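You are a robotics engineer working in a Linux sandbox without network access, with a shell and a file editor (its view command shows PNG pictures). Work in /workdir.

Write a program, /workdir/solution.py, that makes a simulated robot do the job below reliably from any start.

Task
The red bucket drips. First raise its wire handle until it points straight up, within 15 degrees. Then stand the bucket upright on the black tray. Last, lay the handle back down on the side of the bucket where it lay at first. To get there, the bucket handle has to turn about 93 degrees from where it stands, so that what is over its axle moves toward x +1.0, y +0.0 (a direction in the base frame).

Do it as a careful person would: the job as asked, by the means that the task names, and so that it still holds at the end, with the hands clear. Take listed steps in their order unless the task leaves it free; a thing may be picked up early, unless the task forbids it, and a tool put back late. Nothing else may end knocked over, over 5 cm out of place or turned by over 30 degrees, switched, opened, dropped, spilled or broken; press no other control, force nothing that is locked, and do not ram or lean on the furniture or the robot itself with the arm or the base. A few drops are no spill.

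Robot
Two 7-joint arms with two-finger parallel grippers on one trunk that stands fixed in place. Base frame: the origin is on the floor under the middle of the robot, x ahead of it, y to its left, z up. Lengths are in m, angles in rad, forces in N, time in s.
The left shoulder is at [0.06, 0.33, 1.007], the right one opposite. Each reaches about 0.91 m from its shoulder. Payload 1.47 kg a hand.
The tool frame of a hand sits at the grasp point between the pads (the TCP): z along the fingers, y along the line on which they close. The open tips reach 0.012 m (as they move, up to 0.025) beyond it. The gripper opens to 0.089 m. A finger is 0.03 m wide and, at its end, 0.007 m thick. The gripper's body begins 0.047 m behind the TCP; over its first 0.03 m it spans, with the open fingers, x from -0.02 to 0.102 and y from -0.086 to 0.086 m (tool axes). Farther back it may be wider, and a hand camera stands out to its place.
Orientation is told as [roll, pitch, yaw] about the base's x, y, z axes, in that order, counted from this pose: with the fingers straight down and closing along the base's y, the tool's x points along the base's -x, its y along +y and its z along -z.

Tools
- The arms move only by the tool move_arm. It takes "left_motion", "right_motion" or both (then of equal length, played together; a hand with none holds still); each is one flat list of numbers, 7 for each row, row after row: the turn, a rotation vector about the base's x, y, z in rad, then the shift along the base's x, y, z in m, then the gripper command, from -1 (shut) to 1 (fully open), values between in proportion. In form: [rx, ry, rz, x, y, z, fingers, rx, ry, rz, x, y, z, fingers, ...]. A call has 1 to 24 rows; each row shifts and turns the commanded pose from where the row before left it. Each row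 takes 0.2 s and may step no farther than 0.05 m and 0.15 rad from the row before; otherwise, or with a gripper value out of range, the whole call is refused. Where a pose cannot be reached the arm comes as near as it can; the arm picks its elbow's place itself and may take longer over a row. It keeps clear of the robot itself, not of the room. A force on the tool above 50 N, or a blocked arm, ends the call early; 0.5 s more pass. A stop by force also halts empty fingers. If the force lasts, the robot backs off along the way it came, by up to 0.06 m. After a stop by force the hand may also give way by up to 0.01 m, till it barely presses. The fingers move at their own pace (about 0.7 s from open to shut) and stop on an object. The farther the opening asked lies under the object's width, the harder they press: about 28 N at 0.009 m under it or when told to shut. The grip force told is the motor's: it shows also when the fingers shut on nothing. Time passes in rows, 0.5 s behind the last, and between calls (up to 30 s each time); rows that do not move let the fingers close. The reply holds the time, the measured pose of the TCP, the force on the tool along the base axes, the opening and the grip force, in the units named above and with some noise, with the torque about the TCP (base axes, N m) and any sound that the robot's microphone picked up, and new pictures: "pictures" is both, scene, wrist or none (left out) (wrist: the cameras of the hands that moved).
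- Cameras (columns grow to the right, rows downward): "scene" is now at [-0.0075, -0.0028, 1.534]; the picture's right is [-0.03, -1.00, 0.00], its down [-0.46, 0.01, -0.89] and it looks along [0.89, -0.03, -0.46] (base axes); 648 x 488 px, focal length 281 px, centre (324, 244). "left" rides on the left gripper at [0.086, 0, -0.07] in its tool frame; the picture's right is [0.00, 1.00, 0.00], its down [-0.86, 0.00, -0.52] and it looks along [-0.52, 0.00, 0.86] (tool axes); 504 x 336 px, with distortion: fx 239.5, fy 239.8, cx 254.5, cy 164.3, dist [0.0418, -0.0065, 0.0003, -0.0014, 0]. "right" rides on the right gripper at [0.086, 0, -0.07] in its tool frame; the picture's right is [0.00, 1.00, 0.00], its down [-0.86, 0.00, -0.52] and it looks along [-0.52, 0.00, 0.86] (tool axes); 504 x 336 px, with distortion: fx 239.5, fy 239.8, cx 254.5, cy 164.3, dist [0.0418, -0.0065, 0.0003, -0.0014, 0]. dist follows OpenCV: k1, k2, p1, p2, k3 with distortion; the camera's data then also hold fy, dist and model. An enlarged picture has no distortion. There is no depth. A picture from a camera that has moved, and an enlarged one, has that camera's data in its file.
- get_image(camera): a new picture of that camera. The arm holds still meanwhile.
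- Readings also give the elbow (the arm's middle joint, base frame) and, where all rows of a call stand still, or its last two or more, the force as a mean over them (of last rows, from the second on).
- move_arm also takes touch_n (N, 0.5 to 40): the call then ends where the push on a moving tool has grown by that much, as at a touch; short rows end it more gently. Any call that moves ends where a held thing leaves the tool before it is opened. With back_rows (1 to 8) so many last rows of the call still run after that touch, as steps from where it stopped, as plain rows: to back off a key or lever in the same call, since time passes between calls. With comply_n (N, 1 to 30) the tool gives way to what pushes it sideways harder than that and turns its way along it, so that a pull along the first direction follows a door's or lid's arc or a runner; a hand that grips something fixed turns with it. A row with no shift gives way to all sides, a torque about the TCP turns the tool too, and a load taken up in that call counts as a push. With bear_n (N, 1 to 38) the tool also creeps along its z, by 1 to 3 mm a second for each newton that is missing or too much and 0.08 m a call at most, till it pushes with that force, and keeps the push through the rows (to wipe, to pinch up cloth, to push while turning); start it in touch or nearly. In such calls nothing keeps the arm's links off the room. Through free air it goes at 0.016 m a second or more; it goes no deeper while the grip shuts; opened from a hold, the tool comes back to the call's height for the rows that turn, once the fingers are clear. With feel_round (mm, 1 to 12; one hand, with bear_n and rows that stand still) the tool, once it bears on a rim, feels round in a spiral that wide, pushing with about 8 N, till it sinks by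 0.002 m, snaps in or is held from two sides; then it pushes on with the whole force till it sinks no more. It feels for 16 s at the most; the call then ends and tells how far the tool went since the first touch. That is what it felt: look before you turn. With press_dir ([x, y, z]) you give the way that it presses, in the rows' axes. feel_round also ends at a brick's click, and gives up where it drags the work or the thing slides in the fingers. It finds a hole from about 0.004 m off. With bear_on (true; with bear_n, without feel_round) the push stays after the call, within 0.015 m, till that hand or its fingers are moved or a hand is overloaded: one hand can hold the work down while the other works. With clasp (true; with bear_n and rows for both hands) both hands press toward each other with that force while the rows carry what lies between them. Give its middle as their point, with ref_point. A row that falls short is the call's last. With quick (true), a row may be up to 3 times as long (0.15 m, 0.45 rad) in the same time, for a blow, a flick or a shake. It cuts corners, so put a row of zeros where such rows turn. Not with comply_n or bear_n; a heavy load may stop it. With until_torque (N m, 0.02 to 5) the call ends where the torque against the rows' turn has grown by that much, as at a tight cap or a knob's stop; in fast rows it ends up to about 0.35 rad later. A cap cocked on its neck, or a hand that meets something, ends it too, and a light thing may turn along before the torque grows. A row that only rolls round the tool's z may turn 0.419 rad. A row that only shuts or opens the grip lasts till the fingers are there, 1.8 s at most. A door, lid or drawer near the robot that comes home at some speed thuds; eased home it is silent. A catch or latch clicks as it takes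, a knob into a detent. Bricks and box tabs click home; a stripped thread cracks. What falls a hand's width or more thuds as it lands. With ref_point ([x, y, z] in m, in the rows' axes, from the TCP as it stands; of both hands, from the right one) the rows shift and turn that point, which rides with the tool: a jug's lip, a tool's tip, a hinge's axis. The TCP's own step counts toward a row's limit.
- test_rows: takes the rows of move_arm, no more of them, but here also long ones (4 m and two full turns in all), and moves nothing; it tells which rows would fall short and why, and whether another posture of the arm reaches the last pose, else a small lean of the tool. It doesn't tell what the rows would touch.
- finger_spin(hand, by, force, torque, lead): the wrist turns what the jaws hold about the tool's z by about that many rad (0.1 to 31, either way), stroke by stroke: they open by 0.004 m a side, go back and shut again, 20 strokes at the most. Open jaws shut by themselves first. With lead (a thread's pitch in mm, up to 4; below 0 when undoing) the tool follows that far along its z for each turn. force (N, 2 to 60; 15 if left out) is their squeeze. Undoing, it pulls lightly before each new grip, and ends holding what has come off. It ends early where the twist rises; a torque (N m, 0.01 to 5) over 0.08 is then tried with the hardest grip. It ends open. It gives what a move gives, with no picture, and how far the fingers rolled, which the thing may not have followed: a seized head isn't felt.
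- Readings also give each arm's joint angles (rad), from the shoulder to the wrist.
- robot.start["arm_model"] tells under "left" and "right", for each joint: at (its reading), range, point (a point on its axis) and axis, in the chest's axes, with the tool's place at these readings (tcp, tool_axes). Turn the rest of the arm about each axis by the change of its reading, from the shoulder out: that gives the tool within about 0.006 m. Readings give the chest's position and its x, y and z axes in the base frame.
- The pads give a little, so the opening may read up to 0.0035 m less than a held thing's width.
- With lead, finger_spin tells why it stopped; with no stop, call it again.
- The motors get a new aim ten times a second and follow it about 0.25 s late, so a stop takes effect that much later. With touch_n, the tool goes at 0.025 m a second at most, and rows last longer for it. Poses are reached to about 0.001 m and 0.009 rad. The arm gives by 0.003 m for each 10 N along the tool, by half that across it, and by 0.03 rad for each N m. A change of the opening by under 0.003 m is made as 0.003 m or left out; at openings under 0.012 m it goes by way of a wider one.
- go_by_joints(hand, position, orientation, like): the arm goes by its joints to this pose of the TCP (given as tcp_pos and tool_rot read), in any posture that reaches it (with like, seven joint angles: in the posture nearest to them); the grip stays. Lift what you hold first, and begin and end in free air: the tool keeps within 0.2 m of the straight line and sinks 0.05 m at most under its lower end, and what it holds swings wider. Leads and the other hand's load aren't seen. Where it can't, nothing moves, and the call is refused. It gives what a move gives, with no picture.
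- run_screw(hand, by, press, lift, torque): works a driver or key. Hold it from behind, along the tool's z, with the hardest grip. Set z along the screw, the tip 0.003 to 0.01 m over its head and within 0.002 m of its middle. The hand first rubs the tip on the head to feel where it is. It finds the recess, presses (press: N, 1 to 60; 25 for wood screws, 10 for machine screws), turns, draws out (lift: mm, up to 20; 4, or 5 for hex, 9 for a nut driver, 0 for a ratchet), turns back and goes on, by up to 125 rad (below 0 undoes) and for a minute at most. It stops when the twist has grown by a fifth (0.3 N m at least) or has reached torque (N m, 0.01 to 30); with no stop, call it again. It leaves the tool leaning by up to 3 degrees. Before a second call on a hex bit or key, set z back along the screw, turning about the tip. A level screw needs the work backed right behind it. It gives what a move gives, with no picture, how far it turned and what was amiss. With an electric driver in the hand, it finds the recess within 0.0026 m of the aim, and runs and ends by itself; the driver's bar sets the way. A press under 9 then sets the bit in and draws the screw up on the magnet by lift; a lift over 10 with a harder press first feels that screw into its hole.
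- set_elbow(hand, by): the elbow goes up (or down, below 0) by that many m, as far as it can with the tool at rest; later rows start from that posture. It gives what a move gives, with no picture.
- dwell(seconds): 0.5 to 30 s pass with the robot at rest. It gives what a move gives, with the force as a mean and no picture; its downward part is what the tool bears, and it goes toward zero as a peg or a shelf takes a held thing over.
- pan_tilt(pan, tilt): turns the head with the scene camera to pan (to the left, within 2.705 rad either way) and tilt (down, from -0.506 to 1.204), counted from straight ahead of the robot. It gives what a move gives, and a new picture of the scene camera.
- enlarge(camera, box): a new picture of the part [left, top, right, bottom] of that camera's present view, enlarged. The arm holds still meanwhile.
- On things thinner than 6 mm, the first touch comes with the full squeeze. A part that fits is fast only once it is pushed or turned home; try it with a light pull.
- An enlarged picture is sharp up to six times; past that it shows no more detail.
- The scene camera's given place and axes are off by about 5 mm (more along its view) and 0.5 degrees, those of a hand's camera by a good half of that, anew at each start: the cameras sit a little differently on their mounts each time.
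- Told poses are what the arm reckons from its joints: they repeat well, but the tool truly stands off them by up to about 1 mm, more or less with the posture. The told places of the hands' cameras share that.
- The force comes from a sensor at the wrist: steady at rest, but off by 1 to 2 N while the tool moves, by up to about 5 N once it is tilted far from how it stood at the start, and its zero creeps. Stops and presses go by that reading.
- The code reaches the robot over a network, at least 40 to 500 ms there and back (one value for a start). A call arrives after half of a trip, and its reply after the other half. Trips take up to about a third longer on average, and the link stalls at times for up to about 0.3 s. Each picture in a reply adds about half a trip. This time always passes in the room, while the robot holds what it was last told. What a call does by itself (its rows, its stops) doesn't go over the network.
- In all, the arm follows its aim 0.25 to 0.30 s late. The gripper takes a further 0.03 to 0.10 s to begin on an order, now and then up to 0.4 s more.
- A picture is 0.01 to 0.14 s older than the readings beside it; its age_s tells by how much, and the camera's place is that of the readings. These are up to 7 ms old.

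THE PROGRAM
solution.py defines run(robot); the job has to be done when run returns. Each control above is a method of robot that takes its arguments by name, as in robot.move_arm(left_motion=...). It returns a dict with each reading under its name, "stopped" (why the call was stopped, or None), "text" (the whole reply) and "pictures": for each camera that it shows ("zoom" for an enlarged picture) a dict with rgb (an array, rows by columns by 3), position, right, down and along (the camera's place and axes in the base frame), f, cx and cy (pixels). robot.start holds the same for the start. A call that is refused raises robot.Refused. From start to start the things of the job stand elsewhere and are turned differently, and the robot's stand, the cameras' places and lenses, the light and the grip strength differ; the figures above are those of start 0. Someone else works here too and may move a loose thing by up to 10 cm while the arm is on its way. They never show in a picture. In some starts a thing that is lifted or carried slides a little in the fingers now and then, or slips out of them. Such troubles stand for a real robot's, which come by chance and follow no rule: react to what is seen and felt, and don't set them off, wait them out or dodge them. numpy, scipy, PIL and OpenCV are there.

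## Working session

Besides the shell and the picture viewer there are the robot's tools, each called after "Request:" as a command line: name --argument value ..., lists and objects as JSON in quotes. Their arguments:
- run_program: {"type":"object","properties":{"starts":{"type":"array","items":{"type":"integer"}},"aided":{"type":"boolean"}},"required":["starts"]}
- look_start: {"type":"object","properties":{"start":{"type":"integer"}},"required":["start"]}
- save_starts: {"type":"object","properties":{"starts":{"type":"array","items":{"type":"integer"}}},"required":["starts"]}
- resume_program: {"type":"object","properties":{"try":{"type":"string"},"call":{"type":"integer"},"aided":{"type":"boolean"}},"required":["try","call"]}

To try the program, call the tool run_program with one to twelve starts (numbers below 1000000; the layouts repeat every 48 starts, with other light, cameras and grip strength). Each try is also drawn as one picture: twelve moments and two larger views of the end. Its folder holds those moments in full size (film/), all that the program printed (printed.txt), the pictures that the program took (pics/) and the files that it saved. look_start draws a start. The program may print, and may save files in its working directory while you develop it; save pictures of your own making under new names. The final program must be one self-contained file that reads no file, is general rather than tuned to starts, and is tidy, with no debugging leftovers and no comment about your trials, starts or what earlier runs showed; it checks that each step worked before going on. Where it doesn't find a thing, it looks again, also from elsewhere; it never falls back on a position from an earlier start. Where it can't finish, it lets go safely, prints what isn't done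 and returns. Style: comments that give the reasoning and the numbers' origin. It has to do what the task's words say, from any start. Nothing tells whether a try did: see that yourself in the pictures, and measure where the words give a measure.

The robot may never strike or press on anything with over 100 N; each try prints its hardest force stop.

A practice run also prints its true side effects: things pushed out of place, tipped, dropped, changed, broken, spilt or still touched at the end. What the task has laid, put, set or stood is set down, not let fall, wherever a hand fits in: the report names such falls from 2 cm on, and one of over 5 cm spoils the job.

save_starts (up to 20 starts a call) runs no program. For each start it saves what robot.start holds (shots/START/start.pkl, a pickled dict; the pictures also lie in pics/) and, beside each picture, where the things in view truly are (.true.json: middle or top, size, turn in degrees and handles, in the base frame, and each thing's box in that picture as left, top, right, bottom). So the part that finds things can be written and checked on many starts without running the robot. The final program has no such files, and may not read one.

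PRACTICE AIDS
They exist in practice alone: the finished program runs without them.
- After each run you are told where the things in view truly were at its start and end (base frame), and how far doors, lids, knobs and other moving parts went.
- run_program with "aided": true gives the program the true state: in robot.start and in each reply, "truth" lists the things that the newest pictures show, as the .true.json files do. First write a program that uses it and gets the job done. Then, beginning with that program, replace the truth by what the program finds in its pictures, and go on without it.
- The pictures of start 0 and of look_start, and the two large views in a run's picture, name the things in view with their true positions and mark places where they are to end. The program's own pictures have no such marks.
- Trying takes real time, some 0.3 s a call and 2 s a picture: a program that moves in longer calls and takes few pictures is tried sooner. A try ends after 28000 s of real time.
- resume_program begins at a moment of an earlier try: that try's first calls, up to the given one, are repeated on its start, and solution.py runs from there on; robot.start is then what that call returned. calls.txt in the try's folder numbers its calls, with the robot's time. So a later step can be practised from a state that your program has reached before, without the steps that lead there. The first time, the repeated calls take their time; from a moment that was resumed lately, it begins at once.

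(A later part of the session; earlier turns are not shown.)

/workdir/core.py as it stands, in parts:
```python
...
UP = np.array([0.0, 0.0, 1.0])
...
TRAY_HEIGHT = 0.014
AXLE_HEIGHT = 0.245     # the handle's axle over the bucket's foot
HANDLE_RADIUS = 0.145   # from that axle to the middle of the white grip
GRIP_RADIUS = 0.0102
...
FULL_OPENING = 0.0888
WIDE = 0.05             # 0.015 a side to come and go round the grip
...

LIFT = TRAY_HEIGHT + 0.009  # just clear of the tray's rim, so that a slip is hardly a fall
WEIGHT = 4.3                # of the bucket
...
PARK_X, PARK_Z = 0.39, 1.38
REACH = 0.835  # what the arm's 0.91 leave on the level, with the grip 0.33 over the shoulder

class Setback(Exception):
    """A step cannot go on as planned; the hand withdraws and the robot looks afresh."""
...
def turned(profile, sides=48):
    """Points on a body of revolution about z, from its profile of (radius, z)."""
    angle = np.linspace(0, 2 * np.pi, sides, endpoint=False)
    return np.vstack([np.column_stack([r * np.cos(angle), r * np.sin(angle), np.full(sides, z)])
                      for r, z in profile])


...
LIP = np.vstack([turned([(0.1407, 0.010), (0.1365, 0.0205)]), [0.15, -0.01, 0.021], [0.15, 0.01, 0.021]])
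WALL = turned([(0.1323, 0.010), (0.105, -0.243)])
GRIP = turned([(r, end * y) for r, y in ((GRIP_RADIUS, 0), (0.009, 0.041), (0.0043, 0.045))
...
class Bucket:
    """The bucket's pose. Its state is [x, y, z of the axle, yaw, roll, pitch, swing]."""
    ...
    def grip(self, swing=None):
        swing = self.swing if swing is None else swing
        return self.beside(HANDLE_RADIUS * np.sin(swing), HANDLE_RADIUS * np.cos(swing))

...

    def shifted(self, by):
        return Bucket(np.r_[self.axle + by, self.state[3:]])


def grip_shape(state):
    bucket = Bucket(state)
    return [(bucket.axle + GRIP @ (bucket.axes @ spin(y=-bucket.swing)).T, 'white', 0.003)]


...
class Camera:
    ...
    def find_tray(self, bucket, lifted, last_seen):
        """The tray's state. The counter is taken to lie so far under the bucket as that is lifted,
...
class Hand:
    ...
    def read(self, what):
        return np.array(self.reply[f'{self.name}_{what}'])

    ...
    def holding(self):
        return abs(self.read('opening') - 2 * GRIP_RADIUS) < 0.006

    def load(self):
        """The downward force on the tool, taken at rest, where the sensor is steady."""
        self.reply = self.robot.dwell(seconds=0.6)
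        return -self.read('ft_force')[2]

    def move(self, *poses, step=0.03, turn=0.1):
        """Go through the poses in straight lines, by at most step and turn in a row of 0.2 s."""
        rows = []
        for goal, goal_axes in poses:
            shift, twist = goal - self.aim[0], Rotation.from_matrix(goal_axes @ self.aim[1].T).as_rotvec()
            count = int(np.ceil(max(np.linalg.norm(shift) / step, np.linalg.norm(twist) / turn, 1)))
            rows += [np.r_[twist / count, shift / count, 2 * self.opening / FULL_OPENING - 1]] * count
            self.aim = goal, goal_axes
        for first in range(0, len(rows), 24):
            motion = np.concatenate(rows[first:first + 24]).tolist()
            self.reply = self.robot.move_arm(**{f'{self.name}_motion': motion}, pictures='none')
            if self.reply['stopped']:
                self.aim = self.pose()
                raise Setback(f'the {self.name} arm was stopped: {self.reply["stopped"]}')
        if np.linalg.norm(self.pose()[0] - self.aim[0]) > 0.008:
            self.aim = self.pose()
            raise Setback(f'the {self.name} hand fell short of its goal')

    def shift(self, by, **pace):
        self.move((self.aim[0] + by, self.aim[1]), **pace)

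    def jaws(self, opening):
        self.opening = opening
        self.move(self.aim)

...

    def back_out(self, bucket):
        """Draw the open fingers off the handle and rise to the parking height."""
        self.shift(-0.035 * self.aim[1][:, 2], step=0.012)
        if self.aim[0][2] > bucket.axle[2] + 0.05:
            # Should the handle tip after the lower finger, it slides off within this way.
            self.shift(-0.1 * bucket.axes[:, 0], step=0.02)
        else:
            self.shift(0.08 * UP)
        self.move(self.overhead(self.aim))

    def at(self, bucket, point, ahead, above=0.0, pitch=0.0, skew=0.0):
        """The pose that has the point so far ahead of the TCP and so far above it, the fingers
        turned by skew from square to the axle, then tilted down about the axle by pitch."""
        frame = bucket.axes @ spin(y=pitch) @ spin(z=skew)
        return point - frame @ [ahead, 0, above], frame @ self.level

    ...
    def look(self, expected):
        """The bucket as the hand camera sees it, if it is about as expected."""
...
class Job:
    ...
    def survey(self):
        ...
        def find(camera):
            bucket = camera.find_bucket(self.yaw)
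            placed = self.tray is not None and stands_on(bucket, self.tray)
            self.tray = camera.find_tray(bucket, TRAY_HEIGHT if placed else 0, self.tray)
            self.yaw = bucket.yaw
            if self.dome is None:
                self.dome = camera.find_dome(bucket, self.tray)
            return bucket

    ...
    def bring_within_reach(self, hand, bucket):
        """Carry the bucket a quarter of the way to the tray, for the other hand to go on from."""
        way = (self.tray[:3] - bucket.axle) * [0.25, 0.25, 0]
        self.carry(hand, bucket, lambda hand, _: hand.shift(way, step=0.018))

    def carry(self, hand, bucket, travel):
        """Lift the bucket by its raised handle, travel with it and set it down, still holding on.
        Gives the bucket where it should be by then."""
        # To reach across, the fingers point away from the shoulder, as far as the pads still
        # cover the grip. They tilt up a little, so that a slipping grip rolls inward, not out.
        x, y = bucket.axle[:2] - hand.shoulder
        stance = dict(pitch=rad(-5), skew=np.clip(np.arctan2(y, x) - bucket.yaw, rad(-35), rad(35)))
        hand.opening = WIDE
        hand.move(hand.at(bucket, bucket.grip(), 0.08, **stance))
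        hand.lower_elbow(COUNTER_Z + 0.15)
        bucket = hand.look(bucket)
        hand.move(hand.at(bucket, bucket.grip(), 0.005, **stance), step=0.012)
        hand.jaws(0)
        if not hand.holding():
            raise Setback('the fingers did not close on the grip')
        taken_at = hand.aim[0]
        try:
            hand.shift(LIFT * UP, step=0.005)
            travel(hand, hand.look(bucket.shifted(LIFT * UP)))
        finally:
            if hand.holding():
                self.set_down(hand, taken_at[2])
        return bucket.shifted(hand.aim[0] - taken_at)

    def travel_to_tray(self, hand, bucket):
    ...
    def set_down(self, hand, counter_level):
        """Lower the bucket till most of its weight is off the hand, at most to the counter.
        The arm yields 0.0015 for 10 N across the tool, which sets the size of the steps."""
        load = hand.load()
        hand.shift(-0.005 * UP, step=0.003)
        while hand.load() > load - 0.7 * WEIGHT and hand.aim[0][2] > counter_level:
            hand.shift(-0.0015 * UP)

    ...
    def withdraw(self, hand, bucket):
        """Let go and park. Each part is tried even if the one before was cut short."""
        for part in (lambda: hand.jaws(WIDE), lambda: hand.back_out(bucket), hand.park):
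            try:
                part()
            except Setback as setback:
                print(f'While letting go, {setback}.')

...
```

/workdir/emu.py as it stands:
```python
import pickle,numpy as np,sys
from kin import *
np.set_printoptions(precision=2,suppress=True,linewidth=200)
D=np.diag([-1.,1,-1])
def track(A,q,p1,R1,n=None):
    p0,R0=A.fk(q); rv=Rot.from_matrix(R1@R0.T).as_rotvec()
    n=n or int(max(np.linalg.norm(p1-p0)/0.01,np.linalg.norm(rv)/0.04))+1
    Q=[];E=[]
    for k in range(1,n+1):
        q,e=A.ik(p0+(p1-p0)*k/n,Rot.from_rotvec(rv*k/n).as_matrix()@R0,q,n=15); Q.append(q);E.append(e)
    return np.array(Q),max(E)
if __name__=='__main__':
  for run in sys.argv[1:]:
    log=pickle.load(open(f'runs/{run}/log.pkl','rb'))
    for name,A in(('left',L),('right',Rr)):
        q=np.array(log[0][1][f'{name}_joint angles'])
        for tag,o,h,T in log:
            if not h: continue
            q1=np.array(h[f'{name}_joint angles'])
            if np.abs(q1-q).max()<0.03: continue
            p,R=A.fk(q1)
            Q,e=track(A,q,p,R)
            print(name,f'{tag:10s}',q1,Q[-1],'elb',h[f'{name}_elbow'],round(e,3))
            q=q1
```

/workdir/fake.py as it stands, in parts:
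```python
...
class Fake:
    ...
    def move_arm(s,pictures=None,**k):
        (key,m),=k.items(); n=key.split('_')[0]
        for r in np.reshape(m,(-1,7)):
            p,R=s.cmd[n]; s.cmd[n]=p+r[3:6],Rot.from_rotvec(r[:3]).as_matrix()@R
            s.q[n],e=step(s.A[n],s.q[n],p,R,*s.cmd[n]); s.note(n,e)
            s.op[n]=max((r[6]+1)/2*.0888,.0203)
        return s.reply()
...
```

View /workdir/v/hook.png

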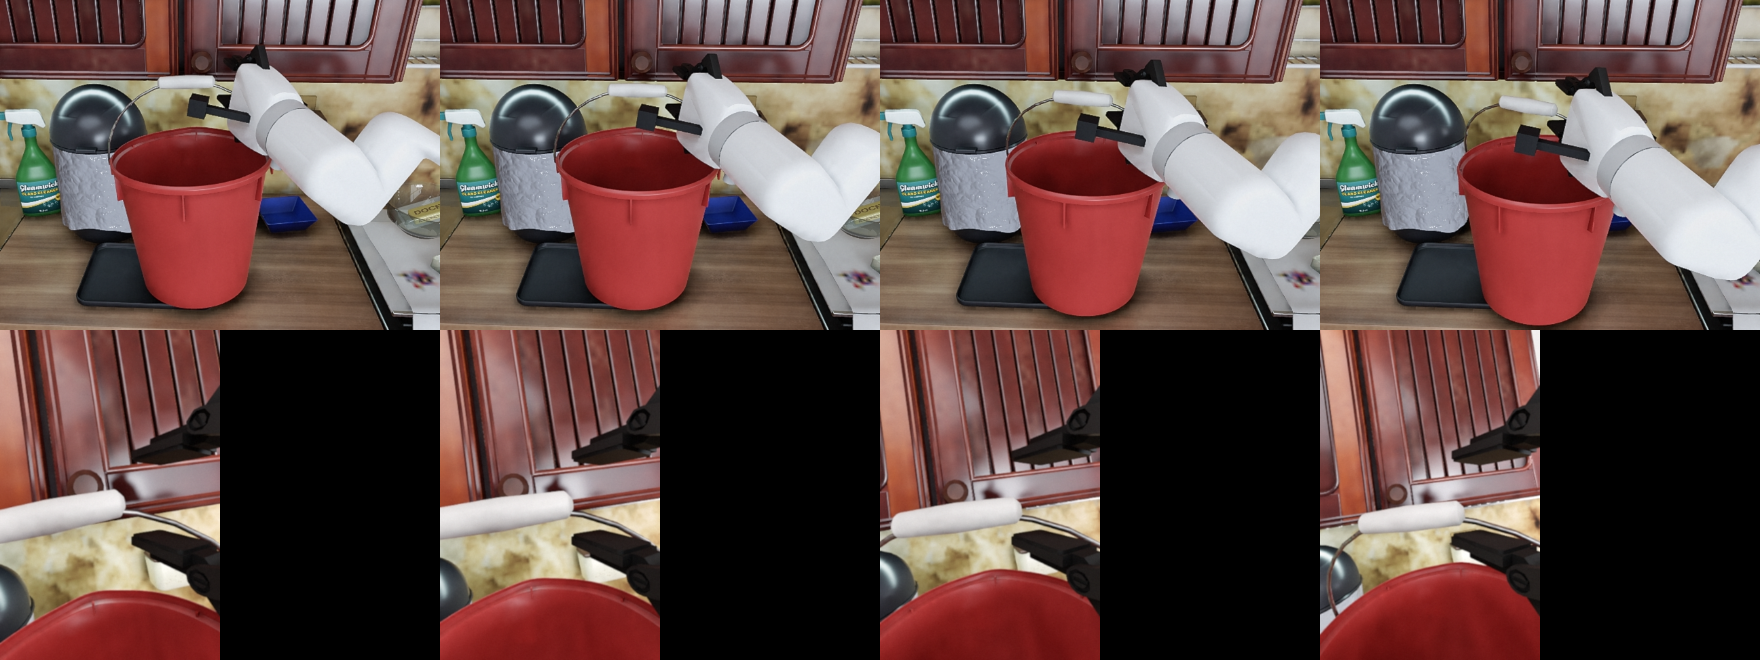

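```bash
cd /workdir && python3 - <<'E'
s=open('core.py').read()
def rep(a,b):
    global s
    assert s.count(a)==1,a
    s=s.replace(a,b)
rep("""AXLE_HEIGHT = 0.245     # the handle's axle over the bucket's foot
""","""FOOT_RADIUS = 0.105
AXLE_HEIGHT = 0.245     # the handle's axle over the bucket's foot
""")
rep("WALL = turned([(0.1323, 0.010), (0.105, -0.243)])","WALL = turned([(0.1323, 0.010), (FOOT_RADIUS, -0.243)])")
rep("""    def shifted(self, by):
        return Bucket(np.r_[self.axle + by, self.state[3:]])
""","""    def shifted(self, by):
        return Bucket(np.r_[self.axle + by, self.state[3:]])

    def righted(self):
        \"\"\"The bucket as it would stand without a lean, at the height of its lowest point.\"\"\"
        axle = self.foot + (AXLE_HEIGHT - FOOT_RADIUS * self.tilt) * UP
        return Bucket(np.r_[axle, self.yaw, 0, 0, self.swing - self.plumb])
""")
rep("LIFT = TRAY_HEIGHT + 0.009  # just","LIFT = TRAY_HEIGHT + 0.011  # just")
rep("REACH = 0.835","REACH = 0.83")
rep("""    def back_out(self, bucket):
        \"\"\"Draw the open""","""    def let_go(self, bucket):
        \"\"\"Open as far as there is room over the rim: should the bucket rock as it is let go, the
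        wire must not come to lie behind the lower pad, where it would catch.\"\"\"
        self.jaws(FULL_OPENING if self.aim[0][2] > bucket.axle[2] + 0.12 else WIDE)

    def back_out(self, bucket):
        \"\"\"Draw the open""")
rep("(lambda: hand.jaws(WIDE), lambda: hand.back_out","(lambda: hand.let_go(bucket), lambda: hand.back_out")
rep("""        \"\"\"Carry the bucket a quarter of the way to the tray, for the other hand to go on from.\"\"\"
        way = (self.tray[:3] - bucket.axle) * [0.25, 0.25, 0]
        self.carry(hand, bucket, lambda hand, _: hand.shift(way, step=0.018))
""","""        \"\"\"Carry the bucket toward the tray, for the other hand to go on from. 0.06 gains that
        hand some 0.04 and still ends short of the tray's rim.\"\"\"
        way = (self.tray[:3] - bucket.axle) * [1, 1, 0]
        self.carry(hand, bucket, lambda hand, _: hand.shift(0.06 * way / np.linalg.norm(way), step=0.018))
""")
rep("""        taken_at = hand.aim[0]
        try:
            hand.shift(LIFT * UP, step=0.005)
            travel(hand, hand.look(bucket.shifted(LIFT * UP)))
        finally:
            if hand.holding():
                self.set_down(hand, taken_at[2])
        return bucket.shifted(hand.aim[0] - taken_at)
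""","""        # The pinch would keep a lean, and the bucket lurch when let go; so right it in the air.
        hanging = bucket.righted().shifted(LIFT * UP)
        aloft = hand.at(hanging, hanging.grip(), 0.005, **stance)
        try:
            hand.move((hand.aim[0] + LIFT * UP, hand.aim[1]), aloft, step=0.005)
            travel(hand, hand.look(hanging))
        finally:
            if hand.holding():
                self.set_down(hand, aloft[0][2] - LIFT)
        return hanging.shifted(hand.aim[0] - aloft[0])
""")
rep("""            self.tray = camera.find_tray(bucket, TRAY_HEIGHT if placed else 0, self.tray)
""","""            lifted = TRAY_HEIGHT if placed else FOOT_RADIUS * bucket.tilt
            self.tray = camera.find_tray(bucket, lifted, self.tray)
""")
open('core.py','w').write(s)
E
sed -n 60,100p fake.py; python3 fake.py | tail -20
```

```text
core.Hand.look=lambda s,e:e
def dry(b,byaw,t,tyaw):
    r=Fake(); job=Job(r); tray=np.r_[t,COUNTER_Z,rad(tyaw)]
    B=Bucket(np.r_[b,COUNTER_Z+AXLE_HEIGHT,rad(byaw),0,0,LYING])
    T=Bucket(np.r_[t,COUNTER_Z+AXLE_HEIGHT+TRAY_HEIGHT,rad(byaw),0,0,UPRIGHT])
    seq=iter([(B,tray),(B.swung(UPRIGHT),tray),(T.swung(LYING),tray)])
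    def survey():
        x=next(seq); r.tag={LYING:'raise',UPRIGHT:'carry'}[x[0].swing] if x[0] is not T else 'lay'
        job.tray=tray
        return x[0]
    job.survey=survey
    job.find_at_tray=lambda lifted:Bucket(np.r_[(job.left if t[1]>0 else job.right).aim[0][:2]+[.008,0],T.state[2:]])
    lay=job.lay_handle
    def lay2(h,b): r.tag='lay'; lay(h,b)
    job.lay_handle=lay2
    import io,contextlib
    f=io.StringIO()
    with contextlib.redirect_stdout(f):
        try: job.do()
        except StopIteration: pass
    return r.rec,[l for l in f.getvalue().split('\n') if l and not l.startswith('The ') and not l.startswith('Done')]
def summary(rec):
    s=''
    for tag in('raise','carry','lay'):
        R=[k for k in rec if k['tag']==tag]
        if not R: continue
        lim=np.min([k['lim'] for k in R],0); dq=max(np.abs(a['q']-b['q']).max() for a,b in zip(R,R[1:]))
        s+=f"{tag} {R[0]['n'][0]} sv{min(k['sv'] for k in R):.3f} lim{lim.min():.2f}q{lim.argmin()+1} e{max(k['e'] for k in R)*1000:3.0f} dq{dq:.2f} elx{max([k['el'][0] for k in R if k['el'][2]<1.1]+[-1]):5.2f} q1end{R[-1]['q'][0]:5.2f} | "
    return s
def layout(n):
    T={t['name']:t for t in json.load(open(f'/workdir/shots/{n}/pics/000_scene.true.json'))['things']}
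    b,t=T['bucket'],T['serving tray']
    return b['centre'][:2],b['yaw']+90,t['centre'][:2],(t['yaw']+180)%180-90
def one(c):
    rec,msg=dry(*(layout(c) if isinstance(c,int) else c)); return f'{str(c):40s}'+summary(rec)+str(msg or '')
CASES=[10,20,36,17,37,47,14,26,31,2,((.63,-.15),0,(.56,.33),0),((.53,-.15),0,(.47,.16),0),((.53,-.15),0,(.50,.25),0),((.53,-.15),0,(.52,.06),0),((.63,-.2),15,(.56,.12),0),((.63,-.2),-15,(.56,.22),0),((.68,-.25),0,(.66,.2),0),((.73,-.2),0,(.66,.2),0),((.72,-.25),0,(.66,.2),0),((.55,-.1),0,(.66,.2),0),((.63,.01),0,(.66,.3),0),((.63,-.25),0,(.63,-.01),0),((.68,-.1),0,(.67,.42),0)]
if __name__=='__main__':
    from multiprocessing import Pool
    for l in Pool().map(one,CASES): print(l)
17                                      raise r sv0.094 lim0.19q3 e  0 dq0.15 elx 0.11 q1end-1.61 | carry l sv0.112 lim0.20q3 e  0 dq0.51 elx 0.26 q1end-1.27 | lay l sv0.091 lim0.13q3 e  0 dq0.17 elx 0.17 q1end-1.47 | 
37                                      raise r sv0.092 lim0.16q3 e  0 dq0.17 elx 0.12 q1end-1.46 | carry l sv0.095 lim0.20q3 e  0 dq0.29 elx 0.26 q1end-1.23 | lay l sv0.089 lim0.16q3 e  0 dq0.18 elx 0.18 q1end-1.57 | 
47                                      raise r sv0.096 lim0.16q3 e  0 dq0.17 elx 0.10 q1end-1.58 | carry l sv0.096 lim0.20q3 e  0 dq0.37 elx 0.24 q1end-1.04 | lay l sv0.105 lim0.13q3 e  0 dq0.17 elx 0.15 q1end-1.40 | 
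14                                      raise r sv0.068 lim0.18q3 e  0 dq0.18 elx 0.10 q1end-1.55 | carry l sv0.088 lim0.20q3 e  0 dq0.21 elx 0.23 q1end-1.22 | lay l sv0.095 lim0.16q3 e  0 dq0.16 elx 0.19 q1end-1.53 | 
26                                      raise r sv0.063 lim0.20q3 e  0 dq0.18 elx 0.11 q1end-1.62 | carry l sv0.076 lim0.21q3 e  0 dq0.14 elx 0.33 q1end-1.25 | lay l sv0.087 lim0.37q2 e  0 dq0.21 elx 0.18 q1end-1.89 | 
31                                      raise r sv0.068 lim0.18q3 e  0 dq0.18 elx 0.10 q1end-1.55 | carry l sv0.089 lim0.20q3 e  0 dq0.21 elx 0.23 q1end-1.32 | lay l sv0.093 lim0.22q4 e  0 dq0.19 elx 0.16 q1end-1.77 | 
2                                       raise r sv0.080 lim0.20q3 e  0 dq0.17 elx 0.11 q1end-1.63 | carry l sv0.074 lim0.20q3 e  0 dq0.21 elx 0.22 q1end-1.18 | lay l sv0.078 lim0.30q2 e  0 dq0.19 elx 0.03 q1end-1.74 | 
((0.63, -0.15), 0, (0.56, 0.33), 0)     raise r sv0.090 lim0.17q3 e  0 dq0.17 elx 0.10 q1end-1.56 | carry l sv0.100 lim0.20q3 e  0 dq0.31 elx 0.24 q1end-1.38 | lay l sv0.077 lim0.06q2 e  0 dq0.19 elx 0.14 q1end-1.77 | 
((0.53, -0.15), 0, (0.47, 0.16), 0)     raise r sv0.097 lim0.00q3 e  0 dq0.18 elx 0.15 q1end-1.35 | carry l sv0.117 lim0.19q3 e  0 dq0.53 elx 0.28 q1end-1.04 | lay l sv0.096 lim0.00q3 e  0 dq0.16 elx 0.23 q1end-1.24 | 
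((0.53, -0.15), 0, (0.5, 0.25), 0)      raise r sv0.097 lim0.00q3 e  0 dq0.18 elx 0.15 q1end-1.35 | carry l sv0.117 lim0.19q3 e  0 dq0.53 elx 0.28 q1end-1.20 | lay l sv0.058 lim0.00q3 e  0 dq0.68 elx 0.34 q1end-1.20 | 
((0.53, -0.15), 0, (0.52, 0.06), 0)     raise r sv0.097 lim0.00q3 e  0 dq0.18 elx 0.15 q1end-1.35 | carry l sv0.117 lim0.19q3 e  0 dq0.53 elx 0.29 q1end-0.85 | lay l sv0.115 lim0.05q3 e  0 dq0.15 elx 0.21 q1end-1.29 | 
((0.63, -0.2), 15, (0.56, 0.12), 0)     raise r sv0.081 lim0.09q2 e  0 dq0.14 elx 0.12 q1end-1.62 | carry l sv0.094 lim0.20q3 e  0 dq0.69 elx 0.27 q1end-0.92 | lay l sv0.106 lim0.00q3 e  0 dq0.20 elx 0.22 q1end-1.21 | 
((0.63, -0.2), -15, (0.56, 0.22), 0)    raise r sv0.077 lim0.14q3 e  0 dq0.20 elx 0.10 q1end-1.50 | carry l sv0.080 lim0.20q3 e  0 dq0.21 elx 0.22 q1end-1.29 | lay l sv0.081 lim0.13q2 e  0 dq0.17 elx 0.17 q1end-1.78 | 
((0.68, -0.25), 0, (0.66, 0.2), 0)      raise r sv0.099 lim0.21q3 e  0 dq0.17 elx 0.10 q1end-1.64 | carry r sv0.125 lim0.21q2 e  0 dq0.14 elx 0.24 q1end-1.61 | 
((0.73, -0.2), 0, (0.66, 0.2), 0)       raise r sv0.080 lim0.21q3 e  0 dq0.17 elx 0.11 q1end-1.70 | carry r sv0.115 lim0.21q2 e  0 dq0.13 elx 0.28 q1end-1.67 | 
((0.72, -0.25), 0, (0.66, 0.2), 0)      raise r sv0.091 lim0.21q3 e  0 dq0.16 elx 0.11 q1end-1.69 | carry r sv0.120 lim0.21q2 e  0 dq0.14 elx 0.26 q1end-1.65 | 
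((0.55, -0.1), 0, (0.66, 0.2), 0)       raise r sv0.104 lim0.11q3 e  0 dq0.16 elx 0.14 q1end-1.40 | carry l sv0.092 lim0.20q3 e  0 dq0.35 elx 0.27 q1end-0.97 | lay l sv0.100 lim0.22q3 e  0 dq0.17 elx 0.25 q1end-1.55 | 
((0.63, 0.01), 0, (0.66, 0.3), 0)       raise l sv0.033 lim0.19q3 e  0 dq0.25 elx 0.12 q1end-1.51 | carry l sv0.081 lim0.23q2 e  0 dq0.13 elx 0.23 q1end-1.21 | lay l sv0.088 lim0.30q2 e  0 dq0.22 elx 0.19 q1end-1.75 | 
((0.63, -0.25), 0, (0.63, -0.01), 0)    raise r sv0.085 lim0.17q3 e  0 dq0.17 elx 0.10 q1end-1.60 | carry r sv0.130 lim0.21q2 e  0 dq0.12 elx 0.21 q1end-0.68 | lay r sv0.081 lim0.10q3 e  0 dq0.16 elx 0.19 q1end-1.35 | 
((0.68, -0.1), 0, (0.67, 0.42), 0)      raise r sv0.063 lim0.20q3 e  0 dq0.18 elx 0.11 q1end-1.62 | carry l sv0.076 lim0.21q3 e  0 dq0.14 elx 0.33 q1end-1.28 | lay l sv0.075 lim0.41q2 e  0 dq0.19 elx 0.17 q1end-1.98 | 
```

```bash
cd /workdir && cat > mkscen.py <<'E'
"""python3 mkscen.py start:scenario ... -> dev solution.py with forced troubles (practice only)"""
import sys,json
keys={}
for a in sys.argv[1:]:
    n,sc=a.split(':'); T={t['name']:t for t in json.load(open(f'shots/{int(n)%48}/pics/000_scene.true.json'))['things']}
    keys[tuple(T['serving tray']['centre'][:2]+T['bucket']['centre'][:2])]=sc
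open('solution.py','w').write(open('core.py').read()+open('wrap.py').read()+f'\n_KEYS={keys!r}\n'+open('scen.py').read())
E
cat > scen.py <<'E'
_run2=run
def run(robot):
    global REACH
    T={t['name']:t for t in robot.start['truth']}
    p=np.r_[T['serving tray']['centre'][:2],T['bucket']['centre'][:2]]
    sc=_KEYS[min(_KEYS,key=lambda k:np.linalg.norm(p-k))]; print('scenario',sc)
    kind,*v=sc.split(','); v=[float(k) for k in v]
    if kind=='reach': REACH=v[0]
    survey=Job.survey; n=[0]
    def survey2(self):
        b=survey(self); n[0]+=1
        if kind=='bucket' and n[0]==v[0]: b=b.shifted([v[1],v[2],0])
        if kind=='tray' and n[0]==v[0]: self.tray=self.tray+[v[1],v[2],0,0]
        return b
    Job.survey=survey2
    travel=Job.travel_to_tray; m=[0]
    def travel2(self,hand,bucket):
        m[0]+=1
        if kind=='drop' and m[0]==1:
            way=(self.tray[:3]-bucket.axle)*[1,1,0]*v[0]; hand.shift(way,step=.018)
            z=hand.aim[1][:,2]; g=-.3
            hand.reply=self.robot.move_arm(**{hand.name+'_motion':[0,0,0,0,0,0,1.]*2+[0,0,0,*(-.03*z),1.]*2+[0,0,0,0,0,0,-1.]*4},pictures='none')
            hand.aim=hand.aim[0]-.06*z,hand.aim[1]; bucket=bucket.shifted(way)
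        travel(self,hand,bucket)
    Job.travel_to_tray=travel2
    _run2(robot)
E
python3 mkscen.py 2028:reach,0.72 2004:reach,0.80 2029:bucket,1,0,-0.08 2021:bucket,2,0.04,0.07 2023:tray,2,-0.03,0.09 2024:drop,0.15 2025:drop,0.55 && python3 -c "import solution"
```

```text
(no output)
```

Request:
run_program --starts '[2028,2004,2029,2021,2023,2024,2025]' --aided true

```text
start 2028: the program ran to its end; ended at 199 s after 154 calls; force stops 0; side effects: none; picture: runs/024_start2028/film.png
truly, at the start (base frame, m): bucket handle middle [0.547, -0.1, 1.186], turned to 93.0 degrees (shut 93.0, open -93.0); bucket middle [0.68, -0.1, 1.08], turned -90.0 degrees; serving tray middle [0.636, 0.191, 0.955], turned -88.0 degrees
truly, at the end (base frame, m): bucket handle middle [0.503, 0.186, 1.2], turned to 93.0 degrees (shut 93.0, open -93.0); bucket middle [0.635, 0.185, 1.094], turned -90.0 degrees; serving tray middle [0.636, 0.192, 0.955], turned -88.0 degrees; fourth wall cupboard door middle [0.775, 0.345, 1.592], turned to 0.0 degrees (shut 0.0, open 100.0)
truly, parts that move: bucket handle turns from 93 (shut) to -93 (open) degrees: 93 at the start, 0.1 to 93 on the way, 93 at the end; fourth wall cupboard door turns from 0 (shut) to 100 (open) degrees: 0 at the start, 0 to 0 on the way, 0 at the end; fifth wall cupboard door turns from 0 (shut) to 100 (open) degrees: 0 at the start, 0 to 0 on the way, 0 at the end; right counter drawer slides from 0 (shut) to 328 (open) mm: 0 at the start, 0 to 0 on the way, 0 at the end; igniter button slides from 0 (shut) to 4 (open) mm: -0 at the start, -0 to -0 on the way, -0 at the end; salt box lid turns from 0 (shut) to 85 (open) degrees: -0 at the start, -0 to -0 on the way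, -0 at the end; counter bin lid turns from 0 (shut) to 80 (open) degrees: -0 at the start, -0 to -0 on the way, -0 at the end
scenario reach,0.72
The handle is at 93 degrees; the bucket leans by 1 and is off the tray.
The handle is at 1 degrees; the bucket leans by 0 and is off the tray.
The handle is at -1 degrees; the bucket leans by 4 and is off the tray.
The handle is at -4 degrees; the bucket leans by 5 and is off the tray.
The bucket stands on the tray.
The handle is at 93 degrees; the bucket leans by 1 and is on the tray.
Done.

start 2004: the program ran to its end; ended at 164 s after 135 calls; force stops 0; side effects: none; picture: runs/024_start2004/film.png
truly, at the start (base frame, m): bucket handle middle [0.554, -0.199, 1.186], turned to 93.0 degrees (shut 93.0, open -93.0); bucket middle [0.687, -0.204, 1.08], turned -92.0 degrees; serving tray middle [0.709, 0.115, 0.955], turned -90.0 degrees; igniter button middle [0.545, -0.362, 0.887], slid to -0.0 (shut 0.0, open 0.004); flowered tea towel loop middle [0.551, 0.47, 0.868], turned -90.0 degrees
truly, at the end (base frame, m): bucket handle middle [0.579, 0.107, 1.2], turned to 93.0 degrees (shut 93.0, open -93.0); bucket middle [0.711, 0.1, 1.094], turned -93.0 degrees; serving tray middle [0.709, 0.115, 0.955], turned -90.0 degrees
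truly, parts that move: bucket handle turns from 93 (shut) to -93 (open) degrees: 93 at the start, 1.6 to 93 on the way, 93 at the end; igniter button slides from 0 (shut) to 4 (open) mm: -0 at the start, -0 to -0 on the way, -0 at the end; fifth wall cupboard door turns from 0 (shut) to 100 (open) degrees: 0 at the start, 0 to 0 on the way, 0 at the end; right counter drawer slides from 0 (shut) to 328 (open) mm: 0 at the start, 0 to 0 on the way, 0 at the end; salt box lid turns from 0 (shut) to 85 (open) degrees: -0 at the start, -0 to -0 on the way, -0 at the end; counter bin lid turns from 0 (shut) to 80 (open) degrees: -0 at the start, -0 to -0 on the way, -0 at the end; fourth wall cupboard door turns from 0 (shut) to 100 (open) degrees: 0 at the start, 0 to 0 on the way, 0 at the end; left counter drawer slides from 0 (shut) to 328 (open) mm: 0 at the start, 0 to 0 on the way, 0 at the end
scenario reach,0.80
The handle is at 93 degrees; the bucket leans by 0 and is off the tray.
The handle is at 2 degrees; the bucket leans by 0 and is off the tray.
The handle is at 1 degrees; the bucket leans by 0 and is off the tray.
The bucket stands on the tray.
The handle is at 93 degrees; the bucket leans by 0 and is on the tray.
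Done.

start 2029: the program ran to its end; ended at 124 s after 100 calls; force stops 0; side effects: none; picture: runs/024_start2029/film.png
truly, at the start (base frame, m): bucket handle middle [0.547, -0.2, 1.186], turned to 93.0 degrees (shut 93.0, open -93.0); bucket middle [0.68, -0.2, 1.08], turned -90.0 degrees; serving tray middle [0.641, 0.118, 0.955], turned -98.0 degrees; igniter button middle [0.545, -0.362, 0.887], slid to -0.0 (shut 0.0, open 0.004); flowered tea towel loop middle [0.551, 0.47, 0.868], turned -90.0 degrees
truly, at the end (base frame, m): bucket handle middle [0.505, 0.12, 1.2], turned to 93.0 degrees (shut 93.0, open -93.0); bucket middle [0.638, 0.12, 1.094], turned -90.0 degrees; serving tray middle [0.641, 0.118, 0.955], turned -98.0 degrees
truly, parts that move: bucket handle turns from 93 (shut) to -93 (open) degrees: 93 at the start, 1.8 to 93 on the way, 93 at the end; igniter button slides from 0 (shut) to 4 (open) mm: -0 at the start, -0 to -0 on the way, -0 at the end; fifth wall cupboard door turns from 0 (shut) to 100 (open) degrees: 0 at the start, 0 to 0 on the way, 0 at the end; right counter drawer slides from 0 (shut) to 328 (open) mm: 0 at the start, 0 to 0 on the way, 0 at the end; salt box lid turns from 0 (shut) to 85 (open) degrees: -0 at the start, -0 to -0 on the way, -0 at the end; counter bin lid turns from 0 (shut) to 80 (open) degrees: -0 at the start, -0 to -0 on the way, -0 at the end; fourth wall cupboard door turns from 0 (shut) to 100 (open) degrees: 0 at the start, 0 to 0 on the way, 0 at the end
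scenario bucket,1,0,-0.08
The handle is at 93 degrees; the bucket leans by 0 and is off the tray.
Setback: the bucket or its handle is not where it should be.
The handle is at 93 degrees; the bucket leans by 0 and is off the tray.
The handle is at 3 degrees; the bucket leans by 1 and is off the tray.
The bucket stands on the tray.
The handle is at 93 degrees; the bucket leans by 0 and is on the tray.
Done.

start 2021: the program ran to its end; ended at 155 s after 108 calls; force stops 0; side effects: none; picture: runs/024_start2021/film.png
truly, at the start (base frame, m): bucket handle middle [0.497, -0.2, 1.186], turned to 93.0 degrees (shut 93.0, open -93.0); bucket middle [0.63, -0.2, 1.08], turned -90.0 degrees; serving tray middle [0.621, 0.165, 0.955], turned 81.0 degrees; igniter button middle [0.495, -0.362, 0.887], slid to -0.0 (shut 0.0, open 0.004); flowered tea towel loop middle [0.501, 0.47, 0.868], turned -90.0 degrees
truly, at the end (base frame, m): bucket handle middle [0.484, 0.159, 1.2], turned to 93.0 degrees (shut 93.0, open -93.0); bucket middle [0.616, 0.159, 1.094], turned -90.0 degrees; serving tray middle [0.621, 0.165, 0.955], turned 81.0 degrees; fourth wall cupboard door middle [0.725, 0.245, 1.592], turned to 0.0 degrees (shut 0.0, open 100.0)
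truly, parts that move: bucket handle turns from 93 (shut) to -93 (open) degrees: 93 at the start, 2 to 93 on the way, 93 at the end; igniter button slides from 0 (shut) to 4 (open) mm: -0 at the start, -0 to -0 on the way, -0 at the end; fourth wall cupboard door turns from 0 (shut) to 100 (open) degrees: 0 at the start, 0 to 0 on the way, 0 at the end; third wall cupboard door turns from 0 (shut) to 100 (open) degrees: 0 at the start, 0 to 0 on the way, 0 at the end; fifth wall cupboard door turns from 0 (shut) to 100 (open) degrees: 0 at the start, 0 to 0 on the way, 0 at the end; right counter drawer slides from 0 (shut) to 328 (open) mm: 0 at the start, 0 to 0 on the way, 0 at the end; salt box lid turns from 0 (shut) to 85 (open) degrees: -0 at the start, -0 to -0 on the way, -0 at the end; counter bin lid turns from 0 (shut) to 80 (open) degrees: -0 at the start, -0 to -0 on the way, -0 at the end
scenario bucket,2,0.04,0.07
The handle is at 93 degrees; the bucket leans by 1 and is off the tray.
The handle is at 2 degrees; the bucket leans by 1 and is off the tray.
Setback: the bucket or its handle is not where it should be.
The handle is at 2 degrees; the bucket leans by 1 and is off the tray.
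The bucket stands on the tray.
The handle is at 93 degrees; the bucket leans by 1 and is on the tray.
Done.

start 2023: the program ran to its end; ended at 139 s after 93 calls; force stops 0; side effects: none; picture: runs/024_start2023/film.png
truly, at the start (base frame, m): bucket handle middle [0.497, -0.2, 1.186], turned to 93.0 degrees (shut 93.0, open -93.0); bucket middle [0.63, -0.2, 1.08], turned -90.0 degrees; serving tray middle [0.615, 0.182, 0.955], turned -94.0 degrees; igniter button middle [0.495, -0.362, 0.887], slid to -0.0 (shut 0.0, open 0.004); flowered tea towel loop middle [0.501, 0.47, 0.868], turned -90.0 degrees
truly, at the end (base frame, m): bucket handle middle [0.478, 0.168, 1.2], turned to 93.0 degrees (shut 93.0, open -93.0); bucket middle [0.611, 0.169, 1.094], turned -90.0 degrees; serving tray middle [0.615, 0.182, 0.955], turned -95.0 degrees; fourth wall cupboard door middle [0.725, 0.245, 1.592], turned to 0.0 degrees (shut 0.0, open 100.0)
truly, parts that move: bucket handle turns from 93 (shut) to -93 (open) degrees: 93 at the start, 1.3 to 93 on the way, 93 at the end; igniter button slides from 0 (shut) to 4 (open) mm: -0 at the start, -0 to -0 on the way, -0 at the end; fourth wall cupboard door turns from 0 (shut) to 100 (open) degrees: 0 at the start, 0 to 0 on the way, 0 at the end; fifth wall cupboard door turns from 0 (shut) to 100 (open) degrees: 0 at the start, 0 to 0 on the way, 0 at the end; right counter drawer slides from 0 (shut) to 328 (open) mm: 0 at the start, 0 to 0 on the way, 0 at the end; salt box lid turns from 0 (shut) to 85 (open) degrees: -0 at the start, -0 to -0 on the way, -0 at the end; counter bin lid turns from 0 (shut) to 80 (open) degrees: -0 at the start, -0 to -0 on the way, -0 at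 the end; spray bottle trigger turns from 0 (shut) to 20 (open) degrees: -0 at the start, -0 to -0 on the way, -0 at the end
scenario tray,2,-0.03,0.09
The handle is at 93 degrees; the bucket leans by 0 and is off the tray.
The handle is at 1 degrees; the bucket leans by 1 and is off the tray.
The bucket stands on the tray.
The handle is at 93 degrees; the bucket leans by 0 and is on the tray.
Done.

start 2024: the program ran to its end; ended at 201 s after 146 calls; force stops 0; side effects: none; picture: runs/024_start2024/film.png
truly, at the start (base frame, m): bucket handle middle [0.497, -0.15, 1.186], turned to 93.0 degrees (shut 93.0, open -93.0); bucket middle [0.63, -0.15, 1.08], turned -90.0 degrees; serving tray middle [0.615, 0.171, 0.955], turned 99.0 degrees; igniter button middle [0.495, -0.312, 0.887], slid to -0.0 (shut 0.0, open 0.004); flowered tea towel loop middle [0.501, 0.52, 0.868], turned -90.0 degrees; bicycle tea towel middle [0.644, -0.49, 0.961], its own corners [[0.487, -0.312, 0.869], [0.487, -0.669, 0.867], [0.853, -0.665, 0.977], [0.855, -0.309, 0.977]], 85% lying open; butter dish middle [0.675, -0.465, 0.989], turned -65.0 degrees
truly, at the end (base frame, m): bucket handle middle [0.48, 0.17, 1.2], turned to 93.0 degrees (shut 93.0, open -93.0); bucket middle [0.613, 0.17, 1.094], turned -90.0 degrees; serving tray middle [0.615, 0.171, 0.955], turned 99.0 degrees; fourth wall cupboard door middle [0.725, 0.295, 1.592], turned to 0.0 degrees (shut 0.0, open 100.0)
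truly, parts that move: bucket handle turns from 93 (shut) to -93 (open) degrees: 93 at the start, 1.9 to 93 on the way, 93 at the end; igniter button slides from 0 (shut) to 4 (open) mm: -0 at the start, -0 to -0 on the way, -0 at the end; fourth wall cupboard door turns from 0 (shut) to 100 (open) degrees: 0 at the start, 0 to 0 on the way, 0 at the end; fifth wall cupboard door turns from 0 (shut) to 100 (open) degrees: 0 at the start, 0 to 0 on the way, 0 at the end; right counter drawer slides from 0 (shut) to 328 (open) mm: 0 at the start, 0 to 0 on the way, 0 at the end; salt box lid turns from 0 (shut) to 85 (open) degrees: -0 at the start, -0 to -0 on the way, -0 at the end; counter bin lid turns from 0 (shut) to 80 (open) degrees: -0 at the start, -0 to -0 on the way, -0 at the end
scenario drop,0.15
The handle is at 93 degrees; the bucket leans by 0 and is off the tray.
The handle is at 3 degrees; the bucket leans by 1 and is off the tray.
Setback: the black tray is not in sight.
The handle is at 2 degrees; the bucket leans by 0 and is off the tray.
The bucket stands on the tray.
The handle is at 93 degrees; the bucket leans by 0 and is on the tray.
Done.

start 2025: the program ran to its end; ended at 223 s after 139 calls; force stops 0; side effects: none; picture: runs/024_start2025/film.png
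truly, at the start (base frame, m): bucket handle middle [0.497, -0.15, 1.186], turned to 93.0 degrees (shut 93.0, open -93.0); bucket middle [0.63, -0.15, 1.08], turned -90.0 degrees; serving tray middle [0.642, 0.147, 0.955], turned -89.0 degrees; igniter button middle [0.495, -0.312, 0.887], slid to -0.0 (shut 0.0, open 0.004); flowered tea towel loop middle [0.501, 0.52, 0.868], turned -90.0 degrees; bicycle tea towel middle [0.644, -0.49, 0.961], its own corners [[0.487, -0.312, 0.869], [0.487, -0.669, 0.867], [0.853, -0.665, 0.977], [0.855, -0.309, 0.977]], 85% lying open; butter dish middle [0.675, -0.465, 0.989], turned -65.0 degrees
truly, at the end (base frame, m): bucket handle middle [0.507, 0.142, 1.2], turned to 93.0 degrees (shut 93.0, open -93.0); bucket middle [0.64, 0.141, 1.094], turned -90.0 degrees; serving tray middle [0.642, 0.147, 0.955], turned -89.0 degrees; fourth wall cupboard door middle [0.725, 0.295, 1.592], turned to 0.0 degrees (shut 0.0, open 100.0)
truly, parts that move: bucket handle turns from 93 (shut) to -93 (open) degrees: 93 at the start, -0.6 to 93 on the way, 93 at the end; igniter button slides from 0 (shut) to 4 (open) mm: -0 at the start, -0 to -0 on the way, -0 at the end; fourth wall cupboard door turns from 0 (shut) to 100 (open) degrees: 0 at the start, 0 to 0 on the way, 0 at the end; fifth wall cupboard door turns from 0 (shut) to 100 (open) degrees: 0 at the start, 0 to 0 on the way, 0 at the end; right counter drawer slides from 0 (shut) to 328 (open) mm: 0 at the start, 0 to 0 on the way, 0 at the end; salt box lid turns from 0 (shut) to 85 (open) degrees: -0 at the start, -0 to -0 on the way, -0 at the end; counter bin lid turns from 0 (shut) to 80 (open) degrees: -0 at the start, -0 to -0 on the way, -0 at the end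; third wall cupboard door turns from 0 (shut) to 100 (open) degrees: 0 at the start, 0 to 0 on the way, 0 at the end
scenario drop,0.55
The handle is at 93 degrees; the bucket leans by 1 and is off the tray.
The handle is at 2 degrees; the bucket leans by 0 and is off the tray.
Setback: the left hand fell short of its goal.
The handle is at -1 degrees; the bucket leans by 7 and is off the tray.
The bucket stands on the tray.
The handle is at 93 degrees; the bucket leans by 1 and is on the tray.
Done.
```

```bash
cd /workdir && python3 - <<'E'
s=open('core.py').read()
def rep(a,b):
    global s
    assert s.count(a)==1,a
    s=s.replace(a,b)
rep("""            raise Setback(f'the {self.name} hand fell short of its goal')
""","""            raise Setback(f'the {self.name} hand fell short of its goal')
        if self.opening == 0 and not self.holding():
            raise Setback(f'the grip is not in the shut {self.name} hand')
""")
rep("""        hand.jaws(0)
        if not hand.holding():
            raise Setback('the fingers did not close on the grip')
""","""        hand.jaws(0)
""")
rep('''        """Go through the poses in straight lines, by at most step and turn in a row of 0.2 s."""
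''','''        """Go through the poses in straight lines, by at most step and turn in a row of 0.2 s.
        Then check that the hand got there and, if it is shut, that it has the handle's grip."""
''')
open('core.py','w').write(s)
E
awk 'length>120' core.py; python3 -m pyflakes core.py 2>&1 | head; python3 mkscen.py 2024:drop,0.15 2025:drop,0.55 2026:drop,0.9 2030:bucket,1,0.05,0.06
```

```text
python3.13: No module named pyflakes
```

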